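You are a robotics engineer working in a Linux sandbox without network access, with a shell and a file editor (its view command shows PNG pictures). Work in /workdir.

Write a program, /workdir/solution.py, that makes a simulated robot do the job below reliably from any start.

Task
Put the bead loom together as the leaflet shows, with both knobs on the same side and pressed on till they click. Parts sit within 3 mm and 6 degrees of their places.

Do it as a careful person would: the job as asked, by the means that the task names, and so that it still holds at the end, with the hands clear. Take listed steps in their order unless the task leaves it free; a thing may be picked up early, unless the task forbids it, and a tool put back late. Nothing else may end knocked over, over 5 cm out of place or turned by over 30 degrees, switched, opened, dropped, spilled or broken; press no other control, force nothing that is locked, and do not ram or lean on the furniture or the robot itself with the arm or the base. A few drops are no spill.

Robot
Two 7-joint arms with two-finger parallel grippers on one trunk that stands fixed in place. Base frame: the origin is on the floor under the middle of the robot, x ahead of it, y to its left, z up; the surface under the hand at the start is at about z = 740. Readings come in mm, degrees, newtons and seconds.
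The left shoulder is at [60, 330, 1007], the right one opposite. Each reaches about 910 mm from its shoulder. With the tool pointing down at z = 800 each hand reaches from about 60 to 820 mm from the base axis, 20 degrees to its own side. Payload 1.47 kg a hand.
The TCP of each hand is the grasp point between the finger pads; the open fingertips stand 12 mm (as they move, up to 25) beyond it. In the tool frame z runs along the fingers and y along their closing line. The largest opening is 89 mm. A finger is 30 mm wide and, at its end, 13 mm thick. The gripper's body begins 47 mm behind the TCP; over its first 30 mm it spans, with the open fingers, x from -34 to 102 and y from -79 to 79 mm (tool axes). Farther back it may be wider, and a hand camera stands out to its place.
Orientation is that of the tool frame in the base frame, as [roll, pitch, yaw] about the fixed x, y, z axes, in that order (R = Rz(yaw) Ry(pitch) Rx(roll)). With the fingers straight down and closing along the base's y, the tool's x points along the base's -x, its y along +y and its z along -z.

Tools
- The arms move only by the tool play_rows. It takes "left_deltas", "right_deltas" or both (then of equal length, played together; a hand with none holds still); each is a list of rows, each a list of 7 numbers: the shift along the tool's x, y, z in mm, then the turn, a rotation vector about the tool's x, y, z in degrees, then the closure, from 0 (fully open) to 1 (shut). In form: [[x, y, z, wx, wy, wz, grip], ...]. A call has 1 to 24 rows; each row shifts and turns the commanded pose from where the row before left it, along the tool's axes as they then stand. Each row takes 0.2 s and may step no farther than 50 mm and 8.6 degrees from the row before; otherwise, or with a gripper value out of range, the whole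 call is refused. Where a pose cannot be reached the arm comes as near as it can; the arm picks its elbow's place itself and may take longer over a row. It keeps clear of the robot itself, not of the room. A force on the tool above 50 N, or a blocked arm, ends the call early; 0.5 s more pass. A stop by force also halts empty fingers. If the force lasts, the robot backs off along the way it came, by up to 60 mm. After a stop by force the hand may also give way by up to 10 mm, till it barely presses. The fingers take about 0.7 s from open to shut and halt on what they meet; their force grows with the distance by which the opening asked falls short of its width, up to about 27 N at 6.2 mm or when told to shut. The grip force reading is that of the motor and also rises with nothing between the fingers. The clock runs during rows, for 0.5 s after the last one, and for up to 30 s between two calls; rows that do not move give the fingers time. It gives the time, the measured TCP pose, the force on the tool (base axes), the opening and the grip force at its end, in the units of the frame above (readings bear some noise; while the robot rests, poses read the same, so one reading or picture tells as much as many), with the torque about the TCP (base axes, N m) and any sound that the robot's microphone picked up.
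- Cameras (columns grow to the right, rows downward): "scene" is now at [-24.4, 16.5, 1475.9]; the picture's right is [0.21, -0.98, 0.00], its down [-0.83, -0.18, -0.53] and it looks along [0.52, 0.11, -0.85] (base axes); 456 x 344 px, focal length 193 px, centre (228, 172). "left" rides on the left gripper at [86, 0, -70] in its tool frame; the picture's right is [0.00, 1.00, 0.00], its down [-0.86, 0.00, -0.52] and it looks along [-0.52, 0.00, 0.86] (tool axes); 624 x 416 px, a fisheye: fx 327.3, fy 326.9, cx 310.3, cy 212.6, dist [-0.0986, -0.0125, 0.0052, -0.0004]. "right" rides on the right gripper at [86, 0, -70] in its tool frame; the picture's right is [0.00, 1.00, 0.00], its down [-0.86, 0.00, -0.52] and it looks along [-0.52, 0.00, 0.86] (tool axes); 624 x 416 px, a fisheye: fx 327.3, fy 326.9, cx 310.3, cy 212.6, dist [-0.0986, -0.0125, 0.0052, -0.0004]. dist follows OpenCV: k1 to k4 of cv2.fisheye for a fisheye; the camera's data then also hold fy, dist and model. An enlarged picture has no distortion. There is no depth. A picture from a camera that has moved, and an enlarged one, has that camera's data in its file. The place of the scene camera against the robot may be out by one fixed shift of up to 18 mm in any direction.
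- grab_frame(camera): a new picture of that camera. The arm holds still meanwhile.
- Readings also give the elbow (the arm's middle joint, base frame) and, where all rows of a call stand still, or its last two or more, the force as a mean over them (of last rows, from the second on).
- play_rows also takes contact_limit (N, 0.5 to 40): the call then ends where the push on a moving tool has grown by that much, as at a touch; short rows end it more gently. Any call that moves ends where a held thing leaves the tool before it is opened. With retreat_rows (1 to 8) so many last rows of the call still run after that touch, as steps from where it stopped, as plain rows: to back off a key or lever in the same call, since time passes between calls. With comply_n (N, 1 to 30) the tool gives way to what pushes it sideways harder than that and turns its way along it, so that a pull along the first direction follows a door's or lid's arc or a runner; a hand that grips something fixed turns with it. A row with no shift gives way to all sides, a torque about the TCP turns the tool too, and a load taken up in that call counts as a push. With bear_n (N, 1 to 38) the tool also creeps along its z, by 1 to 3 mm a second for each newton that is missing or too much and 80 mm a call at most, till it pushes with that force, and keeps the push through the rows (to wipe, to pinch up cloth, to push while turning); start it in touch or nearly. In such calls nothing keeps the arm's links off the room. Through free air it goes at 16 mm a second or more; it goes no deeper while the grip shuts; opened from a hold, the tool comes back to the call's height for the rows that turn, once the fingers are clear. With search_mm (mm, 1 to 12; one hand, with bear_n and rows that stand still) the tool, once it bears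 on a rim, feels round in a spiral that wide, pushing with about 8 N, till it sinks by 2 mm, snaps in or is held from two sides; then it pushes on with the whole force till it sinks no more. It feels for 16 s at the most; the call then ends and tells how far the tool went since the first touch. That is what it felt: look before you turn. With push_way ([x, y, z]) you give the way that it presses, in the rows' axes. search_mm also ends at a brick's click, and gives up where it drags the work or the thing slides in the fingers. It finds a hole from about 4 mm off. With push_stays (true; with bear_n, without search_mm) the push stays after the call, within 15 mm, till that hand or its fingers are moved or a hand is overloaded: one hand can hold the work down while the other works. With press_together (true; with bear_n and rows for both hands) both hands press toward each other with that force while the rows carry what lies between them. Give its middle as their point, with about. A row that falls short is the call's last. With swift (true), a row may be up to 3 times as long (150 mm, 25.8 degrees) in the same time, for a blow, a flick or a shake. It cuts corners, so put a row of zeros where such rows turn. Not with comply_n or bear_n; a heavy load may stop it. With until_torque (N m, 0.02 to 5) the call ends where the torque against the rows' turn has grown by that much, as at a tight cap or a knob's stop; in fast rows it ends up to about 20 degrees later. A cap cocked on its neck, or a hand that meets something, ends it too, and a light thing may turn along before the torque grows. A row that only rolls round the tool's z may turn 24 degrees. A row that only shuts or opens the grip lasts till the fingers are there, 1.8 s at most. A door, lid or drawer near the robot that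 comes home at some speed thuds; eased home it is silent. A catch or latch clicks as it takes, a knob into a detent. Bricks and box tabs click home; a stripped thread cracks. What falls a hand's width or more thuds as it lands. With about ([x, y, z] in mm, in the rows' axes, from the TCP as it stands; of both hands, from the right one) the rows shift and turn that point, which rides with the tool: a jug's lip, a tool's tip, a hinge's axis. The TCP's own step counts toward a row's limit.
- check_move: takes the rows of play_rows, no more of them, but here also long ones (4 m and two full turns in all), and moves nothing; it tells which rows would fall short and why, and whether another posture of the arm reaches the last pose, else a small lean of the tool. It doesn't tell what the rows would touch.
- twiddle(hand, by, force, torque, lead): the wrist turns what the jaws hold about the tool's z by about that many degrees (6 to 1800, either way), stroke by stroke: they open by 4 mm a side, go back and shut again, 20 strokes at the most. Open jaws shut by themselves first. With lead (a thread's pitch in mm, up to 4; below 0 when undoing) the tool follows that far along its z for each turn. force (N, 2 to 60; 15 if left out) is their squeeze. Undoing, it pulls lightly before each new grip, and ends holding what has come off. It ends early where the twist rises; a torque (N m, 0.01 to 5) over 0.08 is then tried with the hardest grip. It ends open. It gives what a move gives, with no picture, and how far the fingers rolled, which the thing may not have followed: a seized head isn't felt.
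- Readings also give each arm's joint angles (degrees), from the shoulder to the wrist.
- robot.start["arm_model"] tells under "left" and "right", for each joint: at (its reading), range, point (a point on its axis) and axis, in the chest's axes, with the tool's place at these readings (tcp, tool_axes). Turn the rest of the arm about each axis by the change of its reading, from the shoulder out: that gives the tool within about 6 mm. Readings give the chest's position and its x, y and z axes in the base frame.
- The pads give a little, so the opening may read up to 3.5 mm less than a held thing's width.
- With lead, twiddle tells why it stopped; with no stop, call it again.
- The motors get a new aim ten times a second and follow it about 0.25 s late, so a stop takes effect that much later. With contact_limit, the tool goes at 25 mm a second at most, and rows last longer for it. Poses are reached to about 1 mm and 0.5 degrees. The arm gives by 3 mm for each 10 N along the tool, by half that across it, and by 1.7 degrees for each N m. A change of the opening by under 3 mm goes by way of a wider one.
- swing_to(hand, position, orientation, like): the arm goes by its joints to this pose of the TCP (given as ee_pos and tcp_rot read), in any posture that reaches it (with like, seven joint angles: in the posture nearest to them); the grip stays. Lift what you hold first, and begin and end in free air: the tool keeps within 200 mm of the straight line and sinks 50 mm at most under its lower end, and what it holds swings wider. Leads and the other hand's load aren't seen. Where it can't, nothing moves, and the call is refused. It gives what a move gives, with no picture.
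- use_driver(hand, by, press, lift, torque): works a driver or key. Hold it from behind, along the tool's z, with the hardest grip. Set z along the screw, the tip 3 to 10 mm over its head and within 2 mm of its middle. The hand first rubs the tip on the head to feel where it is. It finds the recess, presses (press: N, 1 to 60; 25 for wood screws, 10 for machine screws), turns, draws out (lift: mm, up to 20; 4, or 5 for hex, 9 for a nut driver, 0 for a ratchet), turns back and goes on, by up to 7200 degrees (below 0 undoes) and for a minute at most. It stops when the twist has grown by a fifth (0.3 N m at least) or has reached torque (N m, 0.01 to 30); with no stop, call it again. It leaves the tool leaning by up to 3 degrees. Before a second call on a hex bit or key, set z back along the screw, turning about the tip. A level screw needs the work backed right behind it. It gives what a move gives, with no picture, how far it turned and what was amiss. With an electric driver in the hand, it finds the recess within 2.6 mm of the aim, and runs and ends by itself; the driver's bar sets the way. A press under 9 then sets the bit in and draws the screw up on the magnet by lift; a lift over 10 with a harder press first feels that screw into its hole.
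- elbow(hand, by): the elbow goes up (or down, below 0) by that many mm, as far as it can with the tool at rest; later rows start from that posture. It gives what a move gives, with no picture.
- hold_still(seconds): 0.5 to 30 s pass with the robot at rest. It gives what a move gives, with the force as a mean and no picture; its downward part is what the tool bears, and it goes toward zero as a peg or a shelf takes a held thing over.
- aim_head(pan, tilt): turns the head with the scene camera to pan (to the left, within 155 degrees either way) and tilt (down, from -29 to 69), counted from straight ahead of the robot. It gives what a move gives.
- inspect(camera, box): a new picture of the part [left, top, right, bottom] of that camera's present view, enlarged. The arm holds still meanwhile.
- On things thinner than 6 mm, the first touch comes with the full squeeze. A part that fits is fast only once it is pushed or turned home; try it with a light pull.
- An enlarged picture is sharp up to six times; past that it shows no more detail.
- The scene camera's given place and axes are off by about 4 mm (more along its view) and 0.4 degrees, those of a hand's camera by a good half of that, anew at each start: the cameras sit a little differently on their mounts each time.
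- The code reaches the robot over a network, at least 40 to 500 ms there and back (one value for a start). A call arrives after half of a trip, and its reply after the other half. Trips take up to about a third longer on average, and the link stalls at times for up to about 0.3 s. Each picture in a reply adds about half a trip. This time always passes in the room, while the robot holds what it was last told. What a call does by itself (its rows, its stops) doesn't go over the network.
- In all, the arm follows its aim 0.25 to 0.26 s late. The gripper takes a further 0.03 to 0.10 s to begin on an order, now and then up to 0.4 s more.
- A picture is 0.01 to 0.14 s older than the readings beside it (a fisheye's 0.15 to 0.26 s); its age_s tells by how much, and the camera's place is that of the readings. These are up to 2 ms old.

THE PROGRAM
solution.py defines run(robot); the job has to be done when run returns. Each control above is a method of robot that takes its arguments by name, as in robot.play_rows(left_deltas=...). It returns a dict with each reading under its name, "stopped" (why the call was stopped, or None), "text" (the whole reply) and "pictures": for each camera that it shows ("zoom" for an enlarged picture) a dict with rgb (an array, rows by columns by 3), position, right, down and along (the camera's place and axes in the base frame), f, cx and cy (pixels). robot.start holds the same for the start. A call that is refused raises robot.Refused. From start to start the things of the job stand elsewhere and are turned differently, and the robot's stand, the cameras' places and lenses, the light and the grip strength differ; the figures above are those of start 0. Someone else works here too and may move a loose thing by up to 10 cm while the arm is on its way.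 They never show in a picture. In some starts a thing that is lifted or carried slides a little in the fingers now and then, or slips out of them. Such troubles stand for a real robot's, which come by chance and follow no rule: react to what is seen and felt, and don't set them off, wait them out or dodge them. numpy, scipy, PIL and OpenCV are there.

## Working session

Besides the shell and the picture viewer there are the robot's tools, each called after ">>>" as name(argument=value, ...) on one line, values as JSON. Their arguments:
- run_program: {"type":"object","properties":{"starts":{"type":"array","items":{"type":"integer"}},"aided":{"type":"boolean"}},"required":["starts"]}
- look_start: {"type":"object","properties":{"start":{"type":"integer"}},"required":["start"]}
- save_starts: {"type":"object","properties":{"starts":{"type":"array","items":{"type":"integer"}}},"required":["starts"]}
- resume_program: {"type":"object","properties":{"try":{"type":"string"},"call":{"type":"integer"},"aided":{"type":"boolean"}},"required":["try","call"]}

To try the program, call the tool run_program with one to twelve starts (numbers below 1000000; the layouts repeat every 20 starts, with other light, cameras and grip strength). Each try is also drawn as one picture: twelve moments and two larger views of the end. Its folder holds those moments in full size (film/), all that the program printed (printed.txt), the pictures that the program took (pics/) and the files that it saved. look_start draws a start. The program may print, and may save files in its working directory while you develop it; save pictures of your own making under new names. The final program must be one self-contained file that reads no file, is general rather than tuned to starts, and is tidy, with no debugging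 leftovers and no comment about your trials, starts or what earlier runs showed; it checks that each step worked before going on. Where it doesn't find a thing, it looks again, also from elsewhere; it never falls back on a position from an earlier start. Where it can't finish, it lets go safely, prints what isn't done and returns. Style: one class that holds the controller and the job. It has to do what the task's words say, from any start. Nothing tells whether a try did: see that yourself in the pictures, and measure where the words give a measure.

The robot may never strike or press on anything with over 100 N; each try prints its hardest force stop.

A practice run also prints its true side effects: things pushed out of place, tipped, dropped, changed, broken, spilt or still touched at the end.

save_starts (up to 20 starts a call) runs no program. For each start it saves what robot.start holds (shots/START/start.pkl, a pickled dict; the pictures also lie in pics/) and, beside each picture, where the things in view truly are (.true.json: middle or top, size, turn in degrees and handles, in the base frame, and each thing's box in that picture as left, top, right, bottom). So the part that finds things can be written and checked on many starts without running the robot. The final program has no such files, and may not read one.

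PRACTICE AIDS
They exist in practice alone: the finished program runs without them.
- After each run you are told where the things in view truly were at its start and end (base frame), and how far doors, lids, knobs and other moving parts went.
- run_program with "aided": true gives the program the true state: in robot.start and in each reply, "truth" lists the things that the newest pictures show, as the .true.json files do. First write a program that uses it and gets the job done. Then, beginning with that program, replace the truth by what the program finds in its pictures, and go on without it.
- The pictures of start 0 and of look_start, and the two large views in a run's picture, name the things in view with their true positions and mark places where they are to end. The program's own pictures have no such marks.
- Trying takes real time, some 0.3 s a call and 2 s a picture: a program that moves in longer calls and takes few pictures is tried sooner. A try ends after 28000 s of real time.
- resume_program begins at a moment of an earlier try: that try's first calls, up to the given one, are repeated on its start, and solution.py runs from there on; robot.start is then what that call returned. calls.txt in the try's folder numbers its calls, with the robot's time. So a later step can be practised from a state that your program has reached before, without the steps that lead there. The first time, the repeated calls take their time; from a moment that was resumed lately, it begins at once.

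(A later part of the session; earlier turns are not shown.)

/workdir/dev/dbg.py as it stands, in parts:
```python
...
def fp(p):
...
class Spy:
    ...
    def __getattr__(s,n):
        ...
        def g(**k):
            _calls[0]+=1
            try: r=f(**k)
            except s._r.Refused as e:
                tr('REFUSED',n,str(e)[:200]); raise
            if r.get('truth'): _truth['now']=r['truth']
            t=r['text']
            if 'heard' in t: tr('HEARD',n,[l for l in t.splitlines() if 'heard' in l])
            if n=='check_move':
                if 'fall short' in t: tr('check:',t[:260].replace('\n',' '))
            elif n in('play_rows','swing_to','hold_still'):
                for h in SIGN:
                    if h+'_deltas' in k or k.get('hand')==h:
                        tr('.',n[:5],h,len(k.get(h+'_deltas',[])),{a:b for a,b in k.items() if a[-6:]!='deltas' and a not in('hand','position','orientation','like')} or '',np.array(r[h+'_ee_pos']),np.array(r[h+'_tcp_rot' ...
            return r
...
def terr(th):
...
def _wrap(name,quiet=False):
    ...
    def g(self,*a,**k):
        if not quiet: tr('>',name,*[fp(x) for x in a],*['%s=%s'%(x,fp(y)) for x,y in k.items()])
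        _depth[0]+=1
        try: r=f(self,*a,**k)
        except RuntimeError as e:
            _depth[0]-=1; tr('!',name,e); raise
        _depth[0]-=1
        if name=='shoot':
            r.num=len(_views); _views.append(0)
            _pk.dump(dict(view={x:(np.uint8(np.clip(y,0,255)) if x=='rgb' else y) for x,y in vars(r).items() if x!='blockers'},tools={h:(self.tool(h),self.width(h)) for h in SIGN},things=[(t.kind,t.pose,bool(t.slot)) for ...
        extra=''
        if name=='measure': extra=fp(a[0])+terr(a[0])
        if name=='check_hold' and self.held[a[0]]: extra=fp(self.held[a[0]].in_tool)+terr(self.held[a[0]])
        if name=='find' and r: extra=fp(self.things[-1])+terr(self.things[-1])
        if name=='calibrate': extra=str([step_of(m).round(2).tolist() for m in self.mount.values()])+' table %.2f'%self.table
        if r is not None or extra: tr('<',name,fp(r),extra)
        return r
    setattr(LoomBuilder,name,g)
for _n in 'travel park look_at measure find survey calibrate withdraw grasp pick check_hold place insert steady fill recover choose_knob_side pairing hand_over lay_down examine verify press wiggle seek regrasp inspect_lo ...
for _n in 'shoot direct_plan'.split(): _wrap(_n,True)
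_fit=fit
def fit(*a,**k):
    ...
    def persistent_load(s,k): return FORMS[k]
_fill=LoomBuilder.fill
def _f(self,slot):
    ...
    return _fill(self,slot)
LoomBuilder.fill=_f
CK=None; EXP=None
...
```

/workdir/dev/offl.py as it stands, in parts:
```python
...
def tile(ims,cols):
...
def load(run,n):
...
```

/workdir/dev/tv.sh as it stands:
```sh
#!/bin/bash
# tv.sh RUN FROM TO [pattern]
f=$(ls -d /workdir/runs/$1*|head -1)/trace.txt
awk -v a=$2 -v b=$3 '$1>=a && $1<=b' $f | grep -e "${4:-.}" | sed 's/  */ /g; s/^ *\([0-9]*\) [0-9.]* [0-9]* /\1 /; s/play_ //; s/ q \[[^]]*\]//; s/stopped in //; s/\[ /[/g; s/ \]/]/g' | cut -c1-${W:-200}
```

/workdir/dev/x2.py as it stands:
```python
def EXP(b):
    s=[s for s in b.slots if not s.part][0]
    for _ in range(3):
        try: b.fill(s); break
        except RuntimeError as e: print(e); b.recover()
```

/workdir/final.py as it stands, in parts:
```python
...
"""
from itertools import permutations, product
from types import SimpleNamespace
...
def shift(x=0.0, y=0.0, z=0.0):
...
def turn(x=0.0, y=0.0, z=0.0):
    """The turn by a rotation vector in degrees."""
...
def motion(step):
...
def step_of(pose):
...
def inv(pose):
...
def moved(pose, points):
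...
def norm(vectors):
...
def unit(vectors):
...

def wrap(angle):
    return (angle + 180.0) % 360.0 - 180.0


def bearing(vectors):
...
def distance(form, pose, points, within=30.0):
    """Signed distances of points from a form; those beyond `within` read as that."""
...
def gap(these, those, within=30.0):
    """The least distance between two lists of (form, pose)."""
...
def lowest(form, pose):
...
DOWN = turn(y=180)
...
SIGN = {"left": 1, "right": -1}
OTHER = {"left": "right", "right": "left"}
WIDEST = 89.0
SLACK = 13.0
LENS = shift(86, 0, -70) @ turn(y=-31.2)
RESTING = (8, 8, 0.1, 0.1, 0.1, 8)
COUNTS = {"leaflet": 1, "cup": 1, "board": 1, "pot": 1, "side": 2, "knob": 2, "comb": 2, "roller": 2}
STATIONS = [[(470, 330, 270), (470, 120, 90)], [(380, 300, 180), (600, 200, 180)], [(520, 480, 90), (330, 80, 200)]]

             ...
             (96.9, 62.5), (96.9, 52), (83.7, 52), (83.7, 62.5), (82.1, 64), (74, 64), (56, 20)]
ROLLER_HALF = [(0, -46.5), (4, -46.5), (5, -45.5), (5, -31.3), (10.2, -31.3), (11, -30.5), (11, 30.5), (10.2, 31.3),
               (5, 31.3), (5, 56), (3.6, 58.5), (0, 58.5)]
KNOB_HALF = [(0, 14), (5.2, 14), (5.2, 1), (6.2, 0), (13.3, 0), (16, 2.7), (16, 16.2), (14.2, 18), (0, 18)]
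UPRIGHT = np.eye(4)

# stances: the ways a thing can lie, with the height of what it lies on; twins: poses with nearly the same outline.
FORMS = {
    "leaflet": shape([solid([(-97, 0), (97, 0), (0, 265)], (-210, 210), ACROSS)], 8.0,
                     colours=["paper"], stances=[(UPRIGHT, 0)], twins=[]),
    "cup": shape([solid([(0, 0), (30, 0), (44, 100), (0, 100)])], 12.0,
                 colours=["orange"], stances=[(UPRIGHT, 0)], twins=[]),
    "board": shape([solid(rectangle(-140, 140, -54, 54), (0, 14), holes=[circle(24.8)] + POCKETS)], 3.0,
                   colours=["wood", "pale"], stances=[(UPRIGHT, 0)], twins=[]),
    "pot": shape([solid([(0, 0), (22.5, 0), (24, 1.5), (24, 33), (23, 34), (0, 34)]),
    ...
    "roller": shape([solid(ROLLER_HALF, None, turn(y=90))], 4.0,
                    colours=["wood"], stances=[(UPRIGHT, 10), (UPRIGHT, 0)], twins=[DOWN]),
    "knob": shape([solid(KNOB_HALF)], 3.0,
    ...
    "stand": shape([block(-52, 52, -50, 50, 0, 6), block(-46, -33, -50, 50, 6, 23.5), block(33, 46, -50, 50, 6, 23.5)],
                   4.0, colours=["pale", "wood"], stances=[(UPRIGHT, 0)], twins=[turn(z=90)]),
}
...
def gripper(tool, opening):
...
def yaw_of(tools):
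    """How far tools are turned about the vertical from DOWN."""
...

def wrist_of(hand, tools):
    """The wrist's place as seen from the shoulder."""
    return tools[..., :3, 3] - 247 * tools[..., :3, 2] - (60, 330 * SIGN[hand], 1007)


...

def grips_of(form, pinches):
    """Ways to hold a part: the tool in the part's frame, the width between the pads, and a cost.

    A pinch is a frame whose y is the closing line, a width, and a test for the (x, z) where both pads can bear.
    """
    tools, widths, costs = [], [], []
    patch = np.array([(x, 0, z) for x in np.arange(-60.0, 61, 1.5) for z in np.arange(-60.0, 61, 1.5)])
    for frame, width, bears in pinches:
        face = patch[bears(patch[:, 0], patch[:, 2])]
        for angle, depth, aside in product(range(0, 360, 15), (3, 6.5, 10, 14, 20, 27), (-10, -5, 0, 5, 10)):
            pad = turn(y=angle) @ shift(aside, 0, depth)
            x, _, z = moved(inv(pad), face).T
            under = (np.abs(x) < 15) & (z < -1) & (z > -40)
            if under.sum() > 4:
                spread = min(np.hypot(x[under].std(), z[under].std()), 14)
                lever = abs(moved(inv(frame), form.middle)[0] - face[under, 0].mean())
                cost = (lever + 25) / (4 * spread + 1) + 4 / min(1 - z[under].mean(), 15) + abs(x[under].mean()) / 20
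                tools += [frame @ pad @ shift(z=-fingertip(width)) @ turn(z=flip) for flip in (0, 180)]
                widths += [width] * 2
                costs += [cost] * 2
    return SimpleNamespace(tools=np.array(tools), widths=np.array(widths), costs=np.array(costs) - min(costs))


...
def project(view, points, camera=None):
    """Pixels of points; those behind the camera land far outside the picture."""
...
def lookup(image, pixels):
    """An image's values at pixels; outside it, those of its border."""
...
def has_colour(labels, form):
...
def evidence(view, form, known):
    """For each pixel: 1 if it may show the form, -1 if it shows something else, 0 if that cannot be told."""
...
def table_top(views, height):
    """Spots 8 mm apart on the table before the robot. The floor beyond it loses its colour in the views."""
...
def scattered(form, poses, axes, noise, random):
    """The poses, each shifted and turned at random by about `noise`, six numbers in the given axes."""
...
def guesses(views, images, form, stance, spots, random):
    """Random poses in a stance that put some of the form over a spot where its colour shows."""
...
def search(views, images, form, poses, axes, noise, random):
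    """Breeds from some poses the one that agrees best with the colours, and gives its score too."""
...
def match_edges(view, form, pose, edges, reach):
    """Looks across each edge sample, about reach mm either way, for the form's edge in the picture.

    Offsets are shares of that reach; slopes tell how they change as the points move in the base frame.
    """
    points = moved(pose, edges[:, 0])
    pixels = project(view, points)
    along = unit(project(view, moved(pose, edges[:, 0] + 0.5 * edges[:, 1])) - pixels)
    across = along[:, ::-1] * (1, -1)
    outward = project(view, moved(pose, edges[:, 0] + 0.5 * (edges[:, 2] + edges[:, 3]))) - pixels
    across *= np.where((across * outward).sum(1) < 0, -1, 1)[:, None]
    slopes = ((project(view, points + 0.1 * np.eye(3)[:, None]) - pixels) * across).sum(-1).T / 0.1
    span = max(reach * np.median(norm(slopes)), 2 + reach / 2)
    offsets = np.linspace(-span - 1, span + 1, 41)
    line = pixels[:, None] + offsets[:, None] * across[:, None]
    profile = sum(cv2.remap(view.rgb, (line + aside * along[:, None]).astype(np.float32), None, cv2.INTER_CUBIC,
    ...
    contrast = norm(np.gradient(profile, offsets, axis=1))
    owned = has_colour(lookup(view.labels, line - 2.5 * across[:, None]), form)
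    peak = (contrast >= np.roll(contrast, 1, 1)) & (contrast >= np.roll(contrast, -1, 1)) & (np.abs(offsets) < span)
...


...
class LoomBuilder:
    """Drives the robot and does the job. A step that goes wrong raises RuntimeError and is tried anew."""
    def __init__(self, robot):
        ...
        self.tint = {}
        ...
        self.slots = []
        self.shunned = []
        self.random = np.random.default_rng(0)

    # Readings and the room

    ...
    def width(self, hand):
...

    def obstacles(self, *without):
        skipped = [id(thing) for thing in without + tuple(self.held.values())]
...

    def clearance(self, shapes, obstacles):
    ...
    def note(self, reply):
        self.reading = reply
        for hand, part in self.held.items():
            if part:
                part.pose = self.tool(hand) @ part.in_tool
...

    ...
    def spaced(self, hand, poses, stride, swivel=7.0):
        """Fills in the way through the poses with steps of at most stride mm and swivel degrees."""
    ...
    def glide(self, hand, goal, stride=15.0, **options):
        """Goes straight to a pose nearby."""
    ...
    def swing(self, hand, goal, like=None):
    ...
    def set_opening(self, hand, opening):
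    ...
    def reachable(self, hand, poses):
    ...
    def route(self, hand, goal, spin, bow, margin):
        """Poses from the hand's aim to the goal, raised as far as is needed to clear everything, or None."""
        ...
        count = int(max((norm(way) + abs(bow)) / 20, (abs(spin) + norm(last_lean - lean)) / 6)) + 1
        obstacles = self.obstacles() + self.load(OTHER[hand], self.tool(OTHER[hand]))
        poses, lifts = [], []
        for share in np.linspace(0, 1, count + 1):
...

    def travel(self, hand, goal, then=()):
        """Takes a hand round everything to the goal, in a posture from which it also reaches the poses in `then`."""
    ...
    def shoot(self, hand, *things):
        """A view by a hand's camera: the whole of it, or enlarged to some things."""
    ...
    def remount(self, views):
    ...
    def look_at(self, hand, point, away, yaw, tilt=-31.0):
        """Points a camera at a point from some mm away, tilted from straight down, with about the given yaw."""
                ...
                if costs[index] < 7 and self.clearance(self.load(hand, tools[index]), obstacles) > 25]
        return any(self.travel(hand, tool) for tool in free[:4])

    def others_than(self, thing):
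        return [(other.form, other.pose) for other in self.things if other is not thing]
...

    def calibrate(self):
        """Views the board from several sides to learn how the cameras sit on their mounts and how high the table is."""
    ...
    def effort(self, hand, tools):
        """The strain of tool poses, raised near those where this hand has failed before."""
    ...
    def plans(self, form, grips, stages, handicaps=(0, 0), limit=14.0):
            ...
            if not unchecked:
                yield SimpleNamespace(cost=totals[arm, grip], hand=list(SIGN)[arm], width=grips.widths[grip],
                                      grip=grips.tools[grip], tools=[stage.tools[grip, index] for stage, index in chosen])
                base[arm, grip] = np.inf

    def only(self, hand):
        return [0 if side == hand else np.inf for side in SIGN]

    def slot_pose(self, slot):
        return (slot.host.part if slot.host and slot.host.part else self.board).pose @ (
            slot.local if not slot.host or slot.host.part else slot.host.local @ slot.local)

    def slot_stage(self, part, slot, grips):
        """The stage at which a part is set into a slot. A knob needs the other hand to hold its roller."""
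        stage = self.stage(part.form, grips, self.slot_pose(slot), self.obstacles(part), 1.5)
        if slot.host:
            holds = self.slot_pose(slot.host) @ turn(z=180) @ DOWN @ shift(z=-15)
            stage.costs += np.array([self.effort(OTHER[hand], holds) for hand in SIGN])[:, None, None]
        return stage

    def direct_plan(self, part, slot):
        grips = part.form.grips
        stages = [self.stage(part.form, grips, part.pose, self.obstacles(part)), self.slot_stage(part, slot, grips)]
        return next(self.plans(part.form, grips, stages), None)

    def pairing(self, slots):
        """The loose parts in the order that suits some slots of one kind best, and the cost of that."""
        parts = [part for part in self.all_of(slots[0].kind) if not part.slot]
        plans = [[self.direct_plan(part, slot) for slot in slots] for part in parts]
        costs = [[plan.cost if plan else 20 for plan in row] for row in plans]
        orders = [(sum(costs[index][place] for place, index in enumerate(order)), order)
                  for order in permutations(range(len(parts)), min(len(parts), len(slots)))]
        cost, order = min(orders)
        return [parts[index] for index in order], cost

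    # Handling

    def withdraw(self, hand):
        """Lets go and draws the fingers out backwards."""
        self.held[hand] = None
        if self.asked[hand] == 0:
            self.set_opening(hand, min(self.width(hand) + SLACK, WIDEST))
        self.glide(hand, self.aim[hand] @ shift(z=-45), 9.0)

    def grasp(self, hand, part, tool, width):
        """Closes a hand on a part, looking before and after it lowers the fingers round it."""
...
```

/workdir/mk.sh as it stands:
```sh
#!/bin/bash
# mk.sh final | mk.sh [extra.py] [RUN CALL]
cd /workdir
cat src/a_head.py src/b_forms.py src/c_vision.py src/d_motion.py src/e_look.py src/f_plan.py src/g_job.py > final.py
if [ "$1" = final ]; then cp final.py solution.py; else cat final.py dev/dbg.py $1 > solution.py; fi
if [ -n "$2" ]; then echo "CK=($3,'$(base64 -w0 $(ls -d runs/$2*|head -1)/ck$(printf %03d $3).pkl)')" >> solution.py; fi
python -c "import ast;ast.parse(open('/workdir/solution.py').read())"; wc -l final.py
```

>>> resume_program(try="017_start4", call=172, aided=true)

```text
start 4: the program ran to its end; ended at 448 s after 34 calls; force stops 0; side effects: bl knob0 is still touched; picture: runs/018_start4/film.png
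truly, at the start (base frame, mm): loom board middle [301.0, -201.0, 747.0], turned -82.0 degrees; loom side middle [443.0, -51.0, 778.0], turned -87.0 degrees; warp roller middle [528.0, -314.0, 761.0], turned -118.0 degrees; warp comb middle [299.0, 261.0, 755.0], turned 74.0 degrees; loom side middle [503.0, -48.0, 778.0], turned -87.0 degrees; warp roller middle [500.0, -367.0, 761.0], turned -118.0 degrees; warp comb middle [251.0, 135.0, 755.0], turned -18.0 degrees; sealed bead pot middle [327.0, 34.0, 757.0], turned 92.0 degrees; roller knob middle [365.0, -502.0, 749.0], turned 76.0 degrees; roller knob middle [249.0, -474.0, 749.0], turned 79.0 degrees; side rest middle [473.0, -50.0, 752.0], turned -87.0 degrees; loom leaflet middle [737.0, -43.0, 873.0], turned -81.0 degrees; roller cradle middle [519.0, -342.0, 751.0], turned -118.0 degrees
truly, at the end (base frame, mm): loom board middle [300.0, -203.0, 747.0], turned -81.0 degrees; loom side middle [263.0, -208.0, 781.0], turned -82.0 degrees; warp roller middle [324.0, -319.0, 791.0], turned 99.0 degrees; warp comb middle [299.0, 261.0, 755.0], turned 74.0 degrees; loom side middle [338.0, -197.0, 781.0], turned -81.0 degrees; warp roller middle [288.0, -85.0, 791.0], turned 98.0 degrees; warp comb middle [251.0, 135.0, 755.0], turned -18.0 degrees; sealed bead pot middle [300.0, -203.0, 761.0], turned 78.0 degrees; roller knob middle [398.0, -308.0, 790.0], turned -79.0 degrees; roller knob middle [249.0, -474.0, 749.0], turned 79.0 degrees; roller cradle middle [519.0, -344.0, 751.0], turned -118.0 degrees; side rest middle [473.0, -50.0, 752.0], turned -87.0 degrees; loom leaflet middle [737.0, -43.0, 873.0], turned -81.0 degrees
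no way to the roller
no way to the roller
no way to the roller
clock 447.0 cpu 38 calls 206
```

View /workdir/pics/z.png

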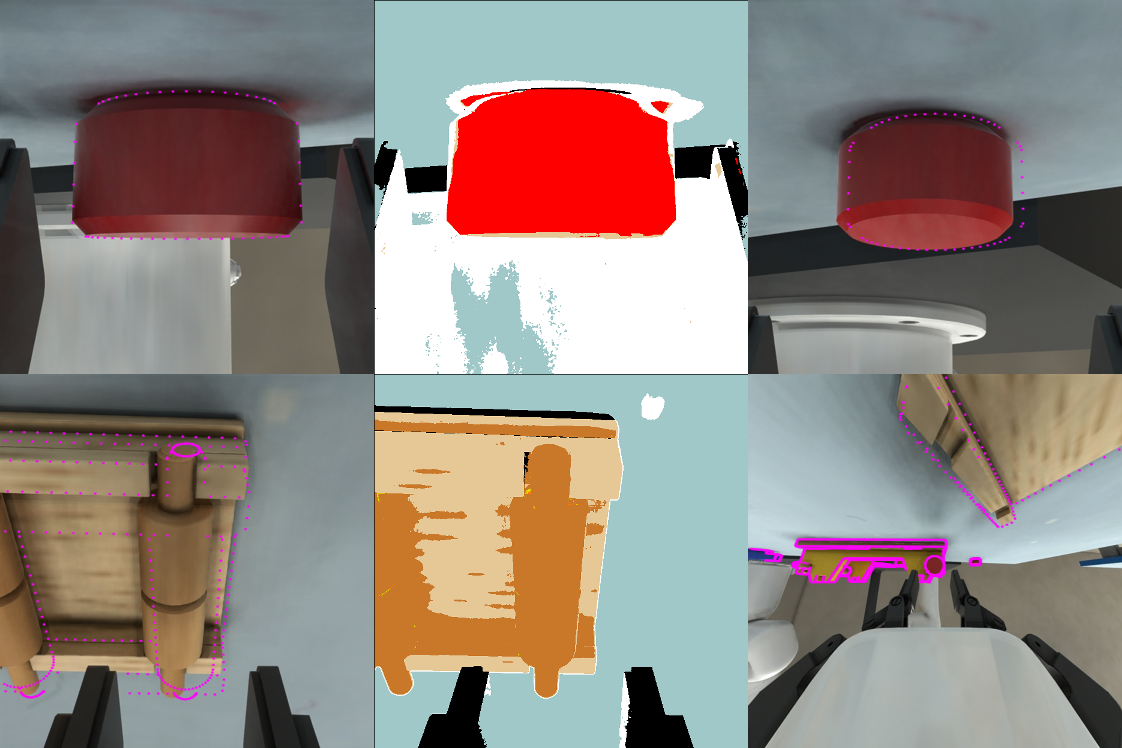

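```bash
cd /workdir; W=330 dev/tv.sh 018 186 206 "> grasp\|check:\|> travel left"|head -12
```

```text
190 > grasp left roller<318.1 -320.0 791.1|-135.1 0.3 9.1> <321.9 -311.7 804.3|-149.9 -0.3 -170.9> 22
191 > travel left <318.6 -289.4 843.2|-149.9 -0.3 -170.9> [<321.9 -311.7 804.3|-149.9 -0.3 -170.9>]
192 check: left hand would fall short: row 17, 18, 19, 20, 21 (row 17: the arm would meet the other arm; short by 14.0 mm and 3.0 degrees; another posture of the arm reaches the last pose)
193 check: left hand would fall short: row 22, 23, 24 (row 22: joint 1 at its end (1 is at the shoulder); short by 43.0 mm and 8.0 degrees; another posture of the arm reaches the last pose)
194 check: left hand would fall short: row 19, 20, 21, 22, 23, 24 (row 19: the arm would meet the other arm; short by 11.0 mm and 3.0 degrees; another posture of the arm reaches the last pose)
196 > grasp left roller<318.1 -320.0 791.1|-135.1 0.3 9.1> <319.6 -316.6 802.8|164.4 -14.2 13.1> 22
197 > travel left <306.5 -307.2 844.9|164.4 -14.2 13.1> [<319.6 -316.6 802.8|164.4 -14.2 13.1>]
198 check: left hand would fall short: row 16, 17, 18, 19, 20, 21, 22 (row 16: the arm would meet the other arm; short by 12.0 mm and 0.0 degrees; no clear posture reaches the last pose from here; it does with the tool turned by [-8.0, -12.0, 0.0] degrees about the base 
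199 check: left hand would fall short: row 13, 14, 15, 16, 17 (row 13: the arm would meet the other arm; short by 29.0 mm and 1.0 degrees; no clear posture reaches the last pose from here; it does with the tool turned by [-8.0, -12.0, 0.0] degrees about the base axes)
200 check: left hand would fall short: row 12, 13, 14, 15, 16, 17 (row 12: the arm would meet the other arm; short by 8.0 mm and 0.0 degrees; no clear posture reaches the last pose from here; it does with the tool turned by [-8.0, -12.0, 0.0] degrees about the base axes)
202 > grasp left roller<318.1 -320.0 791.1|-135.1 0.3 9.1> <320.1 -319.7 803.2|-179.9 14.7 -170.9> 22
203 > travel left <308.8 -321.4 846.8|-179.9 14.7 -170.9> [<320.1 -319.7 803.2|-179.9 14.7 -170.9>]
```

```bash
cd /workdir; sed -i 's/if not s.part\]\[0\]/if not s.part][1]/' dev/x2.py; ./mk.sh dev/x2.py 017_start4 172
```

```text
1182 final.py
```

>>> resume_program(try="017_start4", call=172, aided=true)

```text
start 4: the program ran to its end; ended at 471 s after 55 calls; force stops 0; side effects: none; picture: runs/019_start4/film.png
truly, at the start (base frame, mm): loom board middle [301.0, -201.0, 747.0], turned -82.0 degrees; loom side middle [443.0, -51.0, 778.0], turned -87.0 degrees; warp roller middle [528.0, -314.0, 761.0], turned -118.0 degrees; warp comb middle [299.0, 261.0, 755.0], turned 74.0 degrees; loom side middle [503.0, -48.0, 778.0], turned -87.0 degrees; warp roller middle [500.0, -367.0, 761.0], turned -118.0 degrees; warp comb middle [251.0, 135.0, 755.0], turned -18.0 degrees; sealed bead pot middle [327.0, 34.0, 757.0], turned 92.0 degrees; roller knob middle [365.0, -502.0, 749.0], turned 76.0 degrees; roller knob middle [249.0, -474.0, 749.0], turned 79.0 degrees; side rest middle [473.0,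 -50.0, 752.0], turned -87.0 degrees; loom leaflet middle [737.0, -43.0, 873.0], turned -81.0 degrees; roller cradle middle [519.0, -342.0, 751.0], turned -118.0 degrees
truly, at the end (base frame, mm): loom board middle [301.0, -203.0, 747.0], turned -81.0 degrees; loom side middle [263.0, -209.0, 781.0], turned -81.0 degrees; warp roller middle [324.0, -320.0, 791.0], turned 99.0 degrees; warp comb middle [299.0, 261.0, 755.0], turned 74.0 degrees; loom side middle [338.0, -198.0, 781.0], turned -82.0 degrees; warp roller middle [288.0, -85.0, 791.0], turned 99.0 degrees; warp comb middle [251.0, 135.0, 755.0], turned -18.0 degrees; sealed bead pot middle [300.0, -204.0, 761.0], turned 78.0 degrees; roller knob middle [337.0, -78.0, 791.0], turned -81.0 degrees; side rest middle [473.0, -50.0, 752.0], turned -87.0 degrees; roller cradle middle [519.0, -344.0, 751.0], turned -118.0 degrees; loom leaflet middle [737.0, -43.0, 873.0], turned -81.0 degrees
no way to the knob's place
clock 470.9 cpu 35 calls 227
```

```bash
cd /workdir; W=130 dev/tv.sh 019 186 306 "\. right.*kr\|contact_limit\|HEARD\|> grasp" | sed 's/\. right 1 //'| cut -c1-120
```

```text
196 > grasp left roller<283.6 -85.5 790.2|150.0 0.5 8.3> <288.6 -84.8 795.4|-180.0 -0.5 -171.7> 22
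203 . left 13 {'contact_limit': 5} [288.9 -84.7 795.3] [179.8 -0.5 -171.8] F [0.6 -0.5 -0.2] w 34.4 T [0, 1, -1] 
211 . right 7 {'contact_limit': 4} [366.7 -77.4 794.1] [-124.8 30.6 44.4] F [3.4 0.8 1.6] w 31.8 T [-1, 6, -1] 
222 HEARD play_rows ['heard: snap']
```

```bash
cd /workdir; W=150 dev/tv.sh 019 206 227 "\. [rl]\|< meas\|< check" | sed 's/\. right 1 //'| cut -c1-140
```

```text
207 < measure True board<300.4 -203.5 740.2|-0.1 -0.0 -81.3>err[-0.6 -0.5 0.2] yaw -81.0/-81.3 tilt 0
207 < measure True roller<285.9 -85.9 790.2|150.0 0.5 8.8>err[3.8 -0. -0.8] yaw 99.0/8.8 tilt 90
208 < check_hold view#6 <-16.6 0.1 24.8|-135.0 -0.0 -90.0>err[-0.2 -0.2 0.2] yaw -81.0/98.2 tilt 90
227 < measure True board<300.6 -203.8 740.2|-0.1 -0.0 -81.3>err[-0.4 -0.8 0.2] yaw -81.0/-81.3 tilt 0
227 < measure True knob<328.7 -79.6 791.2|89.9 -45.0 98.9>err[0.5 -0.3 0.2] yaw -81.0/98.9 tilt 90
```

```bash
cd /workdir; cat > dev/tv.sh <<'EOF'
#!/bin/bash
# tv.sh RUN FROM TO [pattern]
f=$(ls -d /workdir/runs/$1*|head -1)/trace.txt
awk -v a=$2 -v b=$3 '$1>=a && $1<=b' $f | sed 's/  */ /g; s/^ *\([0-9]*\) [0-9.]* [0-9]* /\1 /; s/play_ //; s/stopped in //; s/\[ /[/g; s/ \]/]/g; s/-0\.0\b/0/g; s/\.0\b//g' | if [ -z "$Q" ]; then sed 's/ q \[[^]]*\]//; s/ T \[[^]]*\]//'; else cat; fi | grep -e "${4:-.}" | cut -c1-${W:-200}
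EOF
W=150 dev/tv.sh 019 210 226 "\. [rls]" | sed 's/\. right 1 //;s/\[-1[0-9. -]*\] F/F/'| cut -c1-140
```

```text
210 . swing right 0 [375.8 -76.1 793.9] F [0.2 0.4 -0.2] w 31.8 
211 . right 7 {'contact_limit': 4} [366.7 -77.4 794.1] F [3.4 0.8 1.6] w 31.8 
212 [366.2 -77.5 794.1] F [3.6 0.2 2.2] w 31.8 kr58.7 [301, -203]
213 [364.3 -77.7 794.6] F [2.1 -0.4 3.6] w 31.8 kr56.7 [301, -203]
214 [363.6 -77.7 794.5] F [1. -0.4 2.2] w 31.8 kr55.6 [301, -203]
215 [362.8 -78.1 794.7] F [2.1 1.1 2.8] w 31.8 kr54.6 [301, -203]
216 [362. -78.2 794.8] F [1.8 -0.6 3.2] w 31.8 kr53.6 [301, -203]
217 [360.9 -78.4 794.6] F [1.5 -1.1 3.1] w 31.8 kr52.6 [301, -203]
218 [360. -78.4 794.7] F [1.2 -0.1 2.4] w 31.8 kr51.6 [301, -203]
219 [359.5 -78.5 794.6] F [2. -1.5 3.2] w 31.8 kr50.6 [301, -203]
220 [359.1 -78.6 794.6] F [3.1 -0.8 3.1] w 31.8 kr50.6 [301, -203]
221 [358.5 -78.7 794.6] F [2.5 -0.7 3.1] w 31.8 kr50.6 [301, -203]
222 [357.1 -79.1 795.] F [2.4 -0.5 3.1] w 31.8 kr49.5 [301, -203]
223 [357.2 -79. 795.] F [-0.3 0. 0.7] w 44.8 kr49.5 [301, -203]
224 . right 5 [392.3 -96.3 816.1] F [-0.6 0.2 0.2] w 44.8 
225 . left 1 [289.8 -85. 795.5] [179.9 -0.5 -171.3] F [0.8 0.3 0.3] w 34.1 kr49.5 [301, -203]
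226 . left 5 [290.4 -85.1 840.3] [179.9 -0.5 -171.3] F [0.6 -0.3 0.3] w 34.1 
```

```bash
cd /workdir; Q=1 W=400 dev/tv.sh 017_start4 215 231 "\. right\|> travel\|check:" | sed 's/F \[[^]]*\]//;s/T \[[^]]*\]//;s/(1 is at the shoulder)//;s/right hand would fall short//' | cut -c1-260| head -14; for r in 015 017_start4 017_start7; do Q=1 dev/tv.sh $r 0 999 "\. [lr].*\[\(39[5-9]\|40[0-5]\)[.0-9]* -\?4[56][0-9][.0-9]* 10[12]" | grep -o "left\|right\|q \[[^]]*\]" | tr '\n' ' '; echo; done; python - <<'EOF'
import pickle
s=pickle.load(open('/workdir/shots/2/start.pkl','rb'))
m=s['arm_model']['right']; print({k:v for k,v in m.items() if k!='joints'})
for j in m.get('joints',[]): print(j)
EOF
```

```text
215 . right 5 [414.2 -304.8 828.5] [-179.9 45.6 9.2]  w 44.9 q [-5, 60, 20, 74, 165, -95, -171] T 
217 > travel left <400 460 1020.3|180 0 0>
220 . right 1 [413.9 -304.8 828.3] [-179.8 45.6 9.3]  w 44.9 q [-5, 60, 21, 74, 165, -95, -171] T kr51.4 [295, -202]
220 > travel right <259.5 -511.7 801.6|180 45 -72.7> [<250 -481.4 769.8|180 45 -72.7>]
221 check: : row 1 (row 1: joint 6, 7 at its end ; short by 9 mm and 0 degrees; another posture of the arm reaches the last pose)
222 check: : row 8, 9, 10, 11, 12, 13, 14, 15 (row 8: the arm would meet the robot's body; short by 4 mm and 7 degrees; another posture of the arm reaches the last pose)
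223 check: : row 2, 3, 4, 5, 6, 7, 8 (row 2: joint 6, 7 at its end ; short by 8 mm and 2 degrees; another posture of the arm reaches the last pose)
224 check: : row 10, 11, 12, 13, 14, 15, 16, 17 (row 10: joint 5 at its end ; short by 32 mm and 22 degrees; another posture of the arm reaches the last pose)
225 check: : row 1 (row 1: joint 6, 7 at its end ; short by 29 mm and 0 degrees; another posture of the arm reaches the last pose)
226 check: : row 7, 8, 9, 10, 11, 12, 13, 14 (row 7: the arm would meet the robot's body; short by 11 mm and 11 degrees; another posture of the arm reaches the last pose)
227 . right 5 [416.1 -304.9 831.8] [179.9 45.1 9.1]  w 44.9 q [-2, 59, 14, 74, 169, -95, -175] T 
228 . right 4 [414.4 -304.5 843.2] [179.7 44.6 8.9]  w 44.9 q [-2, 56, 14, 75, 169, -95, -174] T 
229 . right 1 [414.4 -304.4 843.1] [179.7 44.6 8.9]  w 44.9 q [-2, 56, 14, 75, 169, -95, -174] T kr51.4 [295, -202]
229 > travel right <281.6 -493.3 801.6|180 45 -27.7> [<253.5 -478.5 769.8|180 45 -27.7>]
left q [10, -25, -26, 130, -11, 74, -11] left q [10, -25, -26, 130, -11, 74, -11] right q [-120, 53, 124, 126, -41, 90, 18] right q [-120, 53, 124, 126, -41, 90, 18] left q [49, -44, -52, 128, -33, 84, 10] right q [5, -24, -22, 130, -9, 73, -13] left q [49, -44, -52, 128, -33, 83, 10] left q [60, -54, -56, 127, -42, 91, 18] right q [5, -24, -22, 130, -9, 73, -13] left q [60, -54, -56, 127, -42, 90, 18] left q [60, -54, -56, 126, -42, 91, 18] left q [60, -54, -56, 126, -42, 91, 18] right q [5, -24, -22, 130, -9, 73, -12] left q [64, -60, -56, 126, -46, 96, 22] 
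left q [4, -24, -21, 129, -9, 73, -13] left q [4, -24, -21, 129, -9, 73, -13] right q [0, -23, -18, 130, -7, 72, -14] right q [0, -23, -18, 130, -7, 72, -14] left q [-12, -23, -8, 130, -3, 72, -18] right q [2, -24, -19, 130, -8, 73, -13] right q [2, -24, -19, 130, -8, 73, -14] left q [-12, -22, -8, 130, -3, 72, -18] left q [-4, -23, -14, 130, -6, 72, -16] right q [2, -24, -19, 130, -8, 73, -14] left q [-4, -23, -14, 130, -6, 72, -16] 
left q [4, -23, -21, 129, -9, 73, -14] left q [4, -23, -21, 129, -9, 73, -14] right q [23, -29, -36, 130, -17, 75, -5] right q [23, -29, -36, 130, -17, 75, -5] left q [4, -23, -21, 129, -8, 73, -14] left q [-7, -22, -12, 129, -5, 72, -17] right q [23, -29, -36, 130, -17, 75, -5] right q [10, -26, -26, 130, -11, 73, -11] left q [-6, -23, -13, 130, -5, 73, -16] right q [15, -26, -30, 130, -14, 74, -8] left q [-6, -23, -13, 130, -5, 73, -16] left q [-1, -23, -17, 130, -7, 72, -15] right q [15, -26, -30, 130, -14, 74, -8] 
{'at': [-53.65, 40.79, 87.96, 101.25, -41.51, 80.18, -137.76], 'range': [[-175.0, 175.0], [-116.0, 118.0], [-175.0, 175.0], [-3.0, 181.0], [-175.0, 175.0], [-95.0, 178.0], [-175.0, 175.0]], 'point': [[60.0, -330.0, 0.0], [60.0, -330.0, 0.0], [173.5, -484.2, 221.8], [216.5, -454.2, 220.6], [508.3, -258.7, 219.4], [508.3, -258.7, 219.4], [564.6, -207.7, 122.4]], 'axis': [[0.0, 0.0, 1.0], [0.8054, 0.5927, 0.0], [0.3872, -0.5262, 0.7571], [-0.4198, 0.6305, 0.6529], [0.7296, 0.6623, -0.1704], [-0.6722, 0.7404, -0.0002], [0.0002, -0.0001, -1.0]], 'slides': [False, False, False, False, False, False, False], 'tcp': [564.6, -207.7, -27.4], 'tool_axes': [[-1.0, 0.0001, -0.0002], [0.0001, 1.0, -0.0001], [0.0002, -0.0001, -1.0]]}
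```

```bash
cd /workdir; python - <<'EOF'
def sub(f,a,b,n=1):
    s=open(f).read(); assert a in s,(f,a); open(f,'w').write(s.replace(a,b,n))
def cut(f,a,b,new):
    s=open(f).read(); i=s.index(a); j=s.index(b,i) if b else len(s); open(f,'w').write(s[:i]+new+s[j:])
A,B,C,D='src/a_head.py','src/b_forms.py','src/c_vision.py','src/d_motion.py'
sub(A,'from itertools import permutations, product','from itertools import islice, permutations, product')
sub(A,'''def wrap(angle):''','''def dot(these, those):
    return (these * those).sum(-1, keepdims=True)


def square_to(vectors, axes):
    """The directions at right angles to some unit axes that are nearest to the vectors."""
    return unit(vectors - dot(vectors, axes) * axes)


def wrap(angle):''')
cut(B,'def wrist_of','def grips_of','''def posture(hand, tools):
    """The arm at some tool poses, with its elbow up: points along it, its span and the angles of its wrist."""
    shoulder, axis = np.array([60.0, 330 * SIGN[hand], 1007]), tools[..., :3, 2]
    knuckle = tools[..., :3, 3] - 247 * axis
    forearm = knuckle - shoulder
    for _ in range(4):
        offset = square_to(forearm, axis)
        wrist = knuckle - 76 * offset
        span, ahead = norm(wrist - shoulder)[..., None], unit(wrist - shoulder)
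        over = square_to(UPRIGHT[2, :3], ahead)
        dip = np.arccos(np.clip((span ** 2 + 351 ** 2 - 298 ** 2) / (2 * 351 * span), -1, 1))
        forearm = np.cos(dip + 0.22) * ahead - np.sin(dip + 0.22) * over
    elbow = wrist - 351 * (np.cos(dip) * ahead - np.sin(dip) * over)
    twist = np.arccos(np.clip(dot(square_to(axis, forearm), square_to(-over, forearm)), -1, 1))
    bend = np.arccos(np.clip(dot(forearm, axis), -1, 1))
    roll = -SIGN[hand] * np.arctan2(-dot(offset, tools[..., :3, 1]), dot(offset, tools[..., :3, 0]))
    points = [elbow, wrist - 200 * forearm, wrist - 100 * forearm, wrist] + [knuckle + z * axis for z in (0, 80, 160)]
    return SimpleNamespace(points=np.stack(points, -2), span=span[..., 0], heading=bearing(wrist - shoulder),
                           twist=np.degrees(twist[..., 0]), bend=np.degrees(bend[..., 0]), roll=np.degrees(roll[..., 0]))


def strain(hand, tools):
    """A rough measure of how awkward tool poses are for an arm: 0 is easy, 10 is out of reach."""
    arm = posture(hand, tools)
    return (np.interp(arm.span, (170, 250, 330, 520, 610, 632, 645), (10, 2, 0, 0, 1.5, 3, 10))
            + np.interp(arm.twist, (60, 110, 160), (0, 1, 3)) + np.interp(np.abs(arm.roll), (60, 140, 180), (0, 0.5, 2.5))
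            + np.interp(arm.bend, (0, 15, 35, 150, 175), (2, 1.2, 0, 0, 5))
            + np.interp(arm.points[..., 4, 0], (-20, 60, 160), (10, 2, 0))
            + np.interp(tools[..., 2, 2], (-1, -0.6, -0.3, 0.1), (0, 0.8, 2.5, 10)))


def jostle(hand, tools, others):
    """How much a hand's arm at some tool poses is in the way of the other arm at others, on the scale of strain."""
    radii = np.array([65, 60, 55, 55, 55, 50, 35])
    apart = norm(posture(hand, tools).points[..., None, :] - posture(OTHER[hand], others).points[..., None, :, :])
    return np.interp((apart - radii[:, None] - radii).min((-1, -2)), (-20, 20, 100), (10, 2, 0))


''')
sub(B,'''ROLLER_HALF = [(0, -46.5), (4, -46.5), (5, -45.5), (5, -31.3), (10.2, -31.3), (11, -30.5), (11, 30.5), (10.2, 31.3),
               (5, 31.3), (5, 56), (3.6, 58.5), (0, 58.5)]''','''ROLLER_HALF = [(0, -46.5), (4, -46.5), (5, -45.5), (5, -31.3), (10.2, -31.3), (11, -30.5), (11, -1.2), (10, -1.2),
               (10, 1.2), (11, 1.2), (11, 30.5), (10.2, 31.3), (5, 31.3), (5, 56), (3.6, 58.5), (0, 58.5)]''')
for k,v in dict(paper=0.3,orange=0,green=0.55,yellow=0.65,red=0.35,blue=0.55).items(): sub(B,'colours=["%s"], '%k,'colours=["%s"], sure=%s, '%(k,v))
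sub(B,'colours=["wood"], ','colours=["wood"], sure=0.5, '); sub(B,'colours=["wood", "pale"], ','colours=["wood", "pale"], sure=0.68, '); sub(B,'colours=["pale", "wood"], ','colours=["pale", "wood"], sure=0, ')
sub(B,'# stances: the ways a thing can lie, with the height of what it lies on; twins: poses with nearly the same outline.','''# sure: the share of a thing's edges that close pictures must bear out; stances: the ways it can lie, with the height
# of what it lies on; twins: poses with nearly the same outline.''')
sub(B,'RESTING = (8, 8, 0.1, 0.1, 0.1, 8)\n','RESTING = (8, 8, 0.1, 0.1, 0.1, 8)\nFREE = (4, 4, 4, 6, 6, 6)\n')
sub(B,'''COUNTS = {"leaflet": 1, "cup": 1, "board": 1, "pot": 1, "side": 2, "knob": 2, "comb": 2, "roller": 2}''','''COUNTS = {"leaflet": 1, "cup": 1, "board": 1, "pot": 1, "side": 2, "knob": 2, "comb": 2, "roller": 2, "stand": 2}
PARTS = ("pot", "side", "roller", "knob", "comb")''')
sub(C,'line - 2.5 * across[:, None]','line - max(2.5, 0.7 * density) * across[:, None]')
sub(C,'''    span = max(reach * np.median(norm(slopes)), 2 + reach / 2)
''','''    density = np.median(norm(slopes))
    span = max(reach * density, 2 + reach / 2)
''')
s=open(C).read()+'''

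def best_fit(views, form, pose, play, others, twins=False, reaches=(7, 4, 2, 1, 0.6)):
    """The best of the fits from a pose and, if asked, from its twins, which have to be clearly better."""
    frame = shift(*moved(pose, form.middle))
    fits = [fit(views, form, pose @ twin, frame, play, others, reaches) for twin in [UPRIGHT] + form.twins * twins]
    return max(fits, key=lambda one: (one.share - (0.15 if one is fits[0] else 0.3)) * (one.count + 1))
'''
open(C,'w').write(s)
sub(D,'''        self.shunned = []
''','''        self.shunned = []
        self.clicked = False
        self.trouble_spot = None
''')
sub(D,'''    def obstacles(self''','''    def holder(self, part):
        return next((hand for hand in SIGN if self.held[hand] is part), None)

    def surroundings(self, hand):
        return self.obstacles() + self.load(OTHER[hand], self.tool(OTHER[hand]))

    def obstacles(self''')
sub(D,'''        self.reading = reply
''','''        self.reading = reply
        self.clicked |= "snap" in reply["text"] or "heard: click" in reply["text"]
''')
sub(D,'obstacles = self.obstacles() + self.load(OTHER[hand], self.tool(OTHER[hand]))\n        poses','obstacles = self.surroundings(hand)\n        poses')
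cut(D,'    def travel',None,'''    def follow_route(self, hand, goal, then=()):
        """Takes a hand round everything to the goal, in a posture from which it also reaches the poses in `then`."""
        start = self.aim[hand] = self.tool(hand)
        sweep = wrap(posture(hand, goal).heading - posture(hand, start).heading)
        spins = wrap(yaw_of(goal) - yaw_of(start)) + np.array([0, -360, 360])
        rolls = np.abs(self.reading[hand + "_joint angles"][6] + SIGN[hand] * (spins - sweep))
        for bow, (_, spin) in product((0, 120, -120), sorted(zip(rolls[rolls < 230], spins[rolls < 230]))):
            poses = self.route(hand, goal, spin, bow, 14.0 if self.held[hand] else 25.0)
            if poses and self.reachable(hand, poses + list(then)):
                steps = self.spaced(hand, poses, *((21.0, 7.0) if self.held[hand] else (40.0, 8.0)))
                stopped = self.play(hand, steps + [goal] * 2)
                if stopped or norm(self.tool(hand)[:3, 3] - goal[:3, 3]) > 8:
                    raise RuntimeError(f"the {hand} hand did not arrive ({stopped})")
                return True
        return False

    def is_twisted(self, hand):
        angles = self.reading[hand + "_joint angles"]
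        return abs(angles[2]) > 60 or abs(angles[4]) > 100 or angles[5] < 0

    def travel(self, hand, goal, then=()):
        """Follows a route to the goal, if need be after untwisting the arm. Tells whether there was one."""
        if self.follow_route(hand, goal, then):
            return True
        if self.is_twisted(hand):
            self.park(hand)
            return self.follow_route(hand, goal, then)
        return False

    def park(self, hand):
        """Takes a hand out to its own side, above everything, and its arm into an easy posture."""
        goal = shift(400, 460 * SIGN[hand], self.table + 280) @ turn(z=180) @ DOWN
        if norm(self.aim[hand][:3, 3] - goal[:3, 3]) > 5 and not self.follow_route(hand, goal):
            self.glide(hand, shift(z=max(self.table + 340 - self.aim[hand][2, 3], 1)) @ self.aim[hand], 25.0)
            if self.tool(hand)[2, 3] < self.table + 200 or not self.swing(hand, shift(z=60) @ goal, EASY):
                raise RuntimeError(f"the {hand} hand found no way out")
            self.glide(hand, goal)
        if self.is_twisted(hand):
            self.swing(hand, goal, EASY)

    def standoff(self, hand, tool):
        """The nearest pose behind a tool pose from which the hand can rise freely."""
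        poses, obstacles = [tool @ shift(z=-back) for back in (45, 80, 120, 160)], self.surroundings(hand)
        return next((pose for pose in poses if all(gap(self.load(hand, shift(z=rise) @ pose), obstacles, 6.0) > 4
                                                   for rise in range(0, 150, 15))), poses[0])
''')
sub(B,'WIDEST = 89.0\n','EASY = (-20, -22, 0, 130, 0, 72, -20)\nWIDEST = 89.0\n')

E='src/e_look.py'
sub(E,'obstacles = self.obstacles() + self.load(OTHER[hand], self.tool(OTHER[hand]))','obstacles = self.surroundings(hand)')
sub(E,'return any(self.travel(hand, tool) for tool in free[:4])','return any(self.travel(hand, tool) for tool in free[:3])')
cut(E,'    def others_than','    def calibrate','''    def look_round(self, point, away, *things):
        """Views of a point from three sides, taken by free hands, the nearer one first."""
        views = []
        for hand in sorted(SIGN, key=lambda hand: -SIGN[hand] * (point[1] - 20)):
            if len(views) < 3 and not self.held[hand]:
                self.park(OTHER[hand])
                self.set_opening(hand, WIDEST)
                for yaw, tilt in ((80, -40), (180, 0), (270, -35)):
                    if self.look_at(hand, point, away, yaw * SIGN[hand], tilt):
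                        views.append(self.shoot(hand, *things))
        return views

    def overview(self, stations):
        """Whole views from high above some stations on the left half of the table, and likewise on the right."""
        views = []
        for hand, side in SIGN.items():
            if not self.held[hand]:
                self.set_opening(hand, WIDEST)
                for x, y, yaw in stations:
                    if self.look_at(hand, (x, y * side, self.table), 430, yaw * side, 0):
                        views.append(self.shoot(hand))
            self.park(hand)
        return views

    # Knowing where things are

    def all_of(self, kind):
        return [thing for thing in self.things if thing.kind == kind]

    def others_than(self, thing):
        return [(other.form, other.pose) for other in self.things if other is not thing]

    def missing(self):
        return [kind for kind, count in COUNTS.items() for _ in range(count - len(self.all_of(kind)))]

    def add(self, kind, pose):
        thing = SimpleNamespace(kind=kind, form=FORMS[kind], pose=pose, slot=None)
        self.things.append(thing)
        return thing

    def forget(self, thing):
        """Strikes a thing that is not where it was off the list, so that it is looked for again."""
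        self.things = [other for other in self.things if other is not thing]
        self.trouble_spot = np.r_[moved(thing.pose, thing.form.middle)[:2], self.table + 10]
        if thing.slot:
            thing.slot.part = None

    def relocate(self, thing, pose):
        if thing is self.board:
            for part in self.things:
                if part.slot:
                    part.pose = pose @ inv(thing.pose) @ part.pose
        if hand := self.holder(thing):
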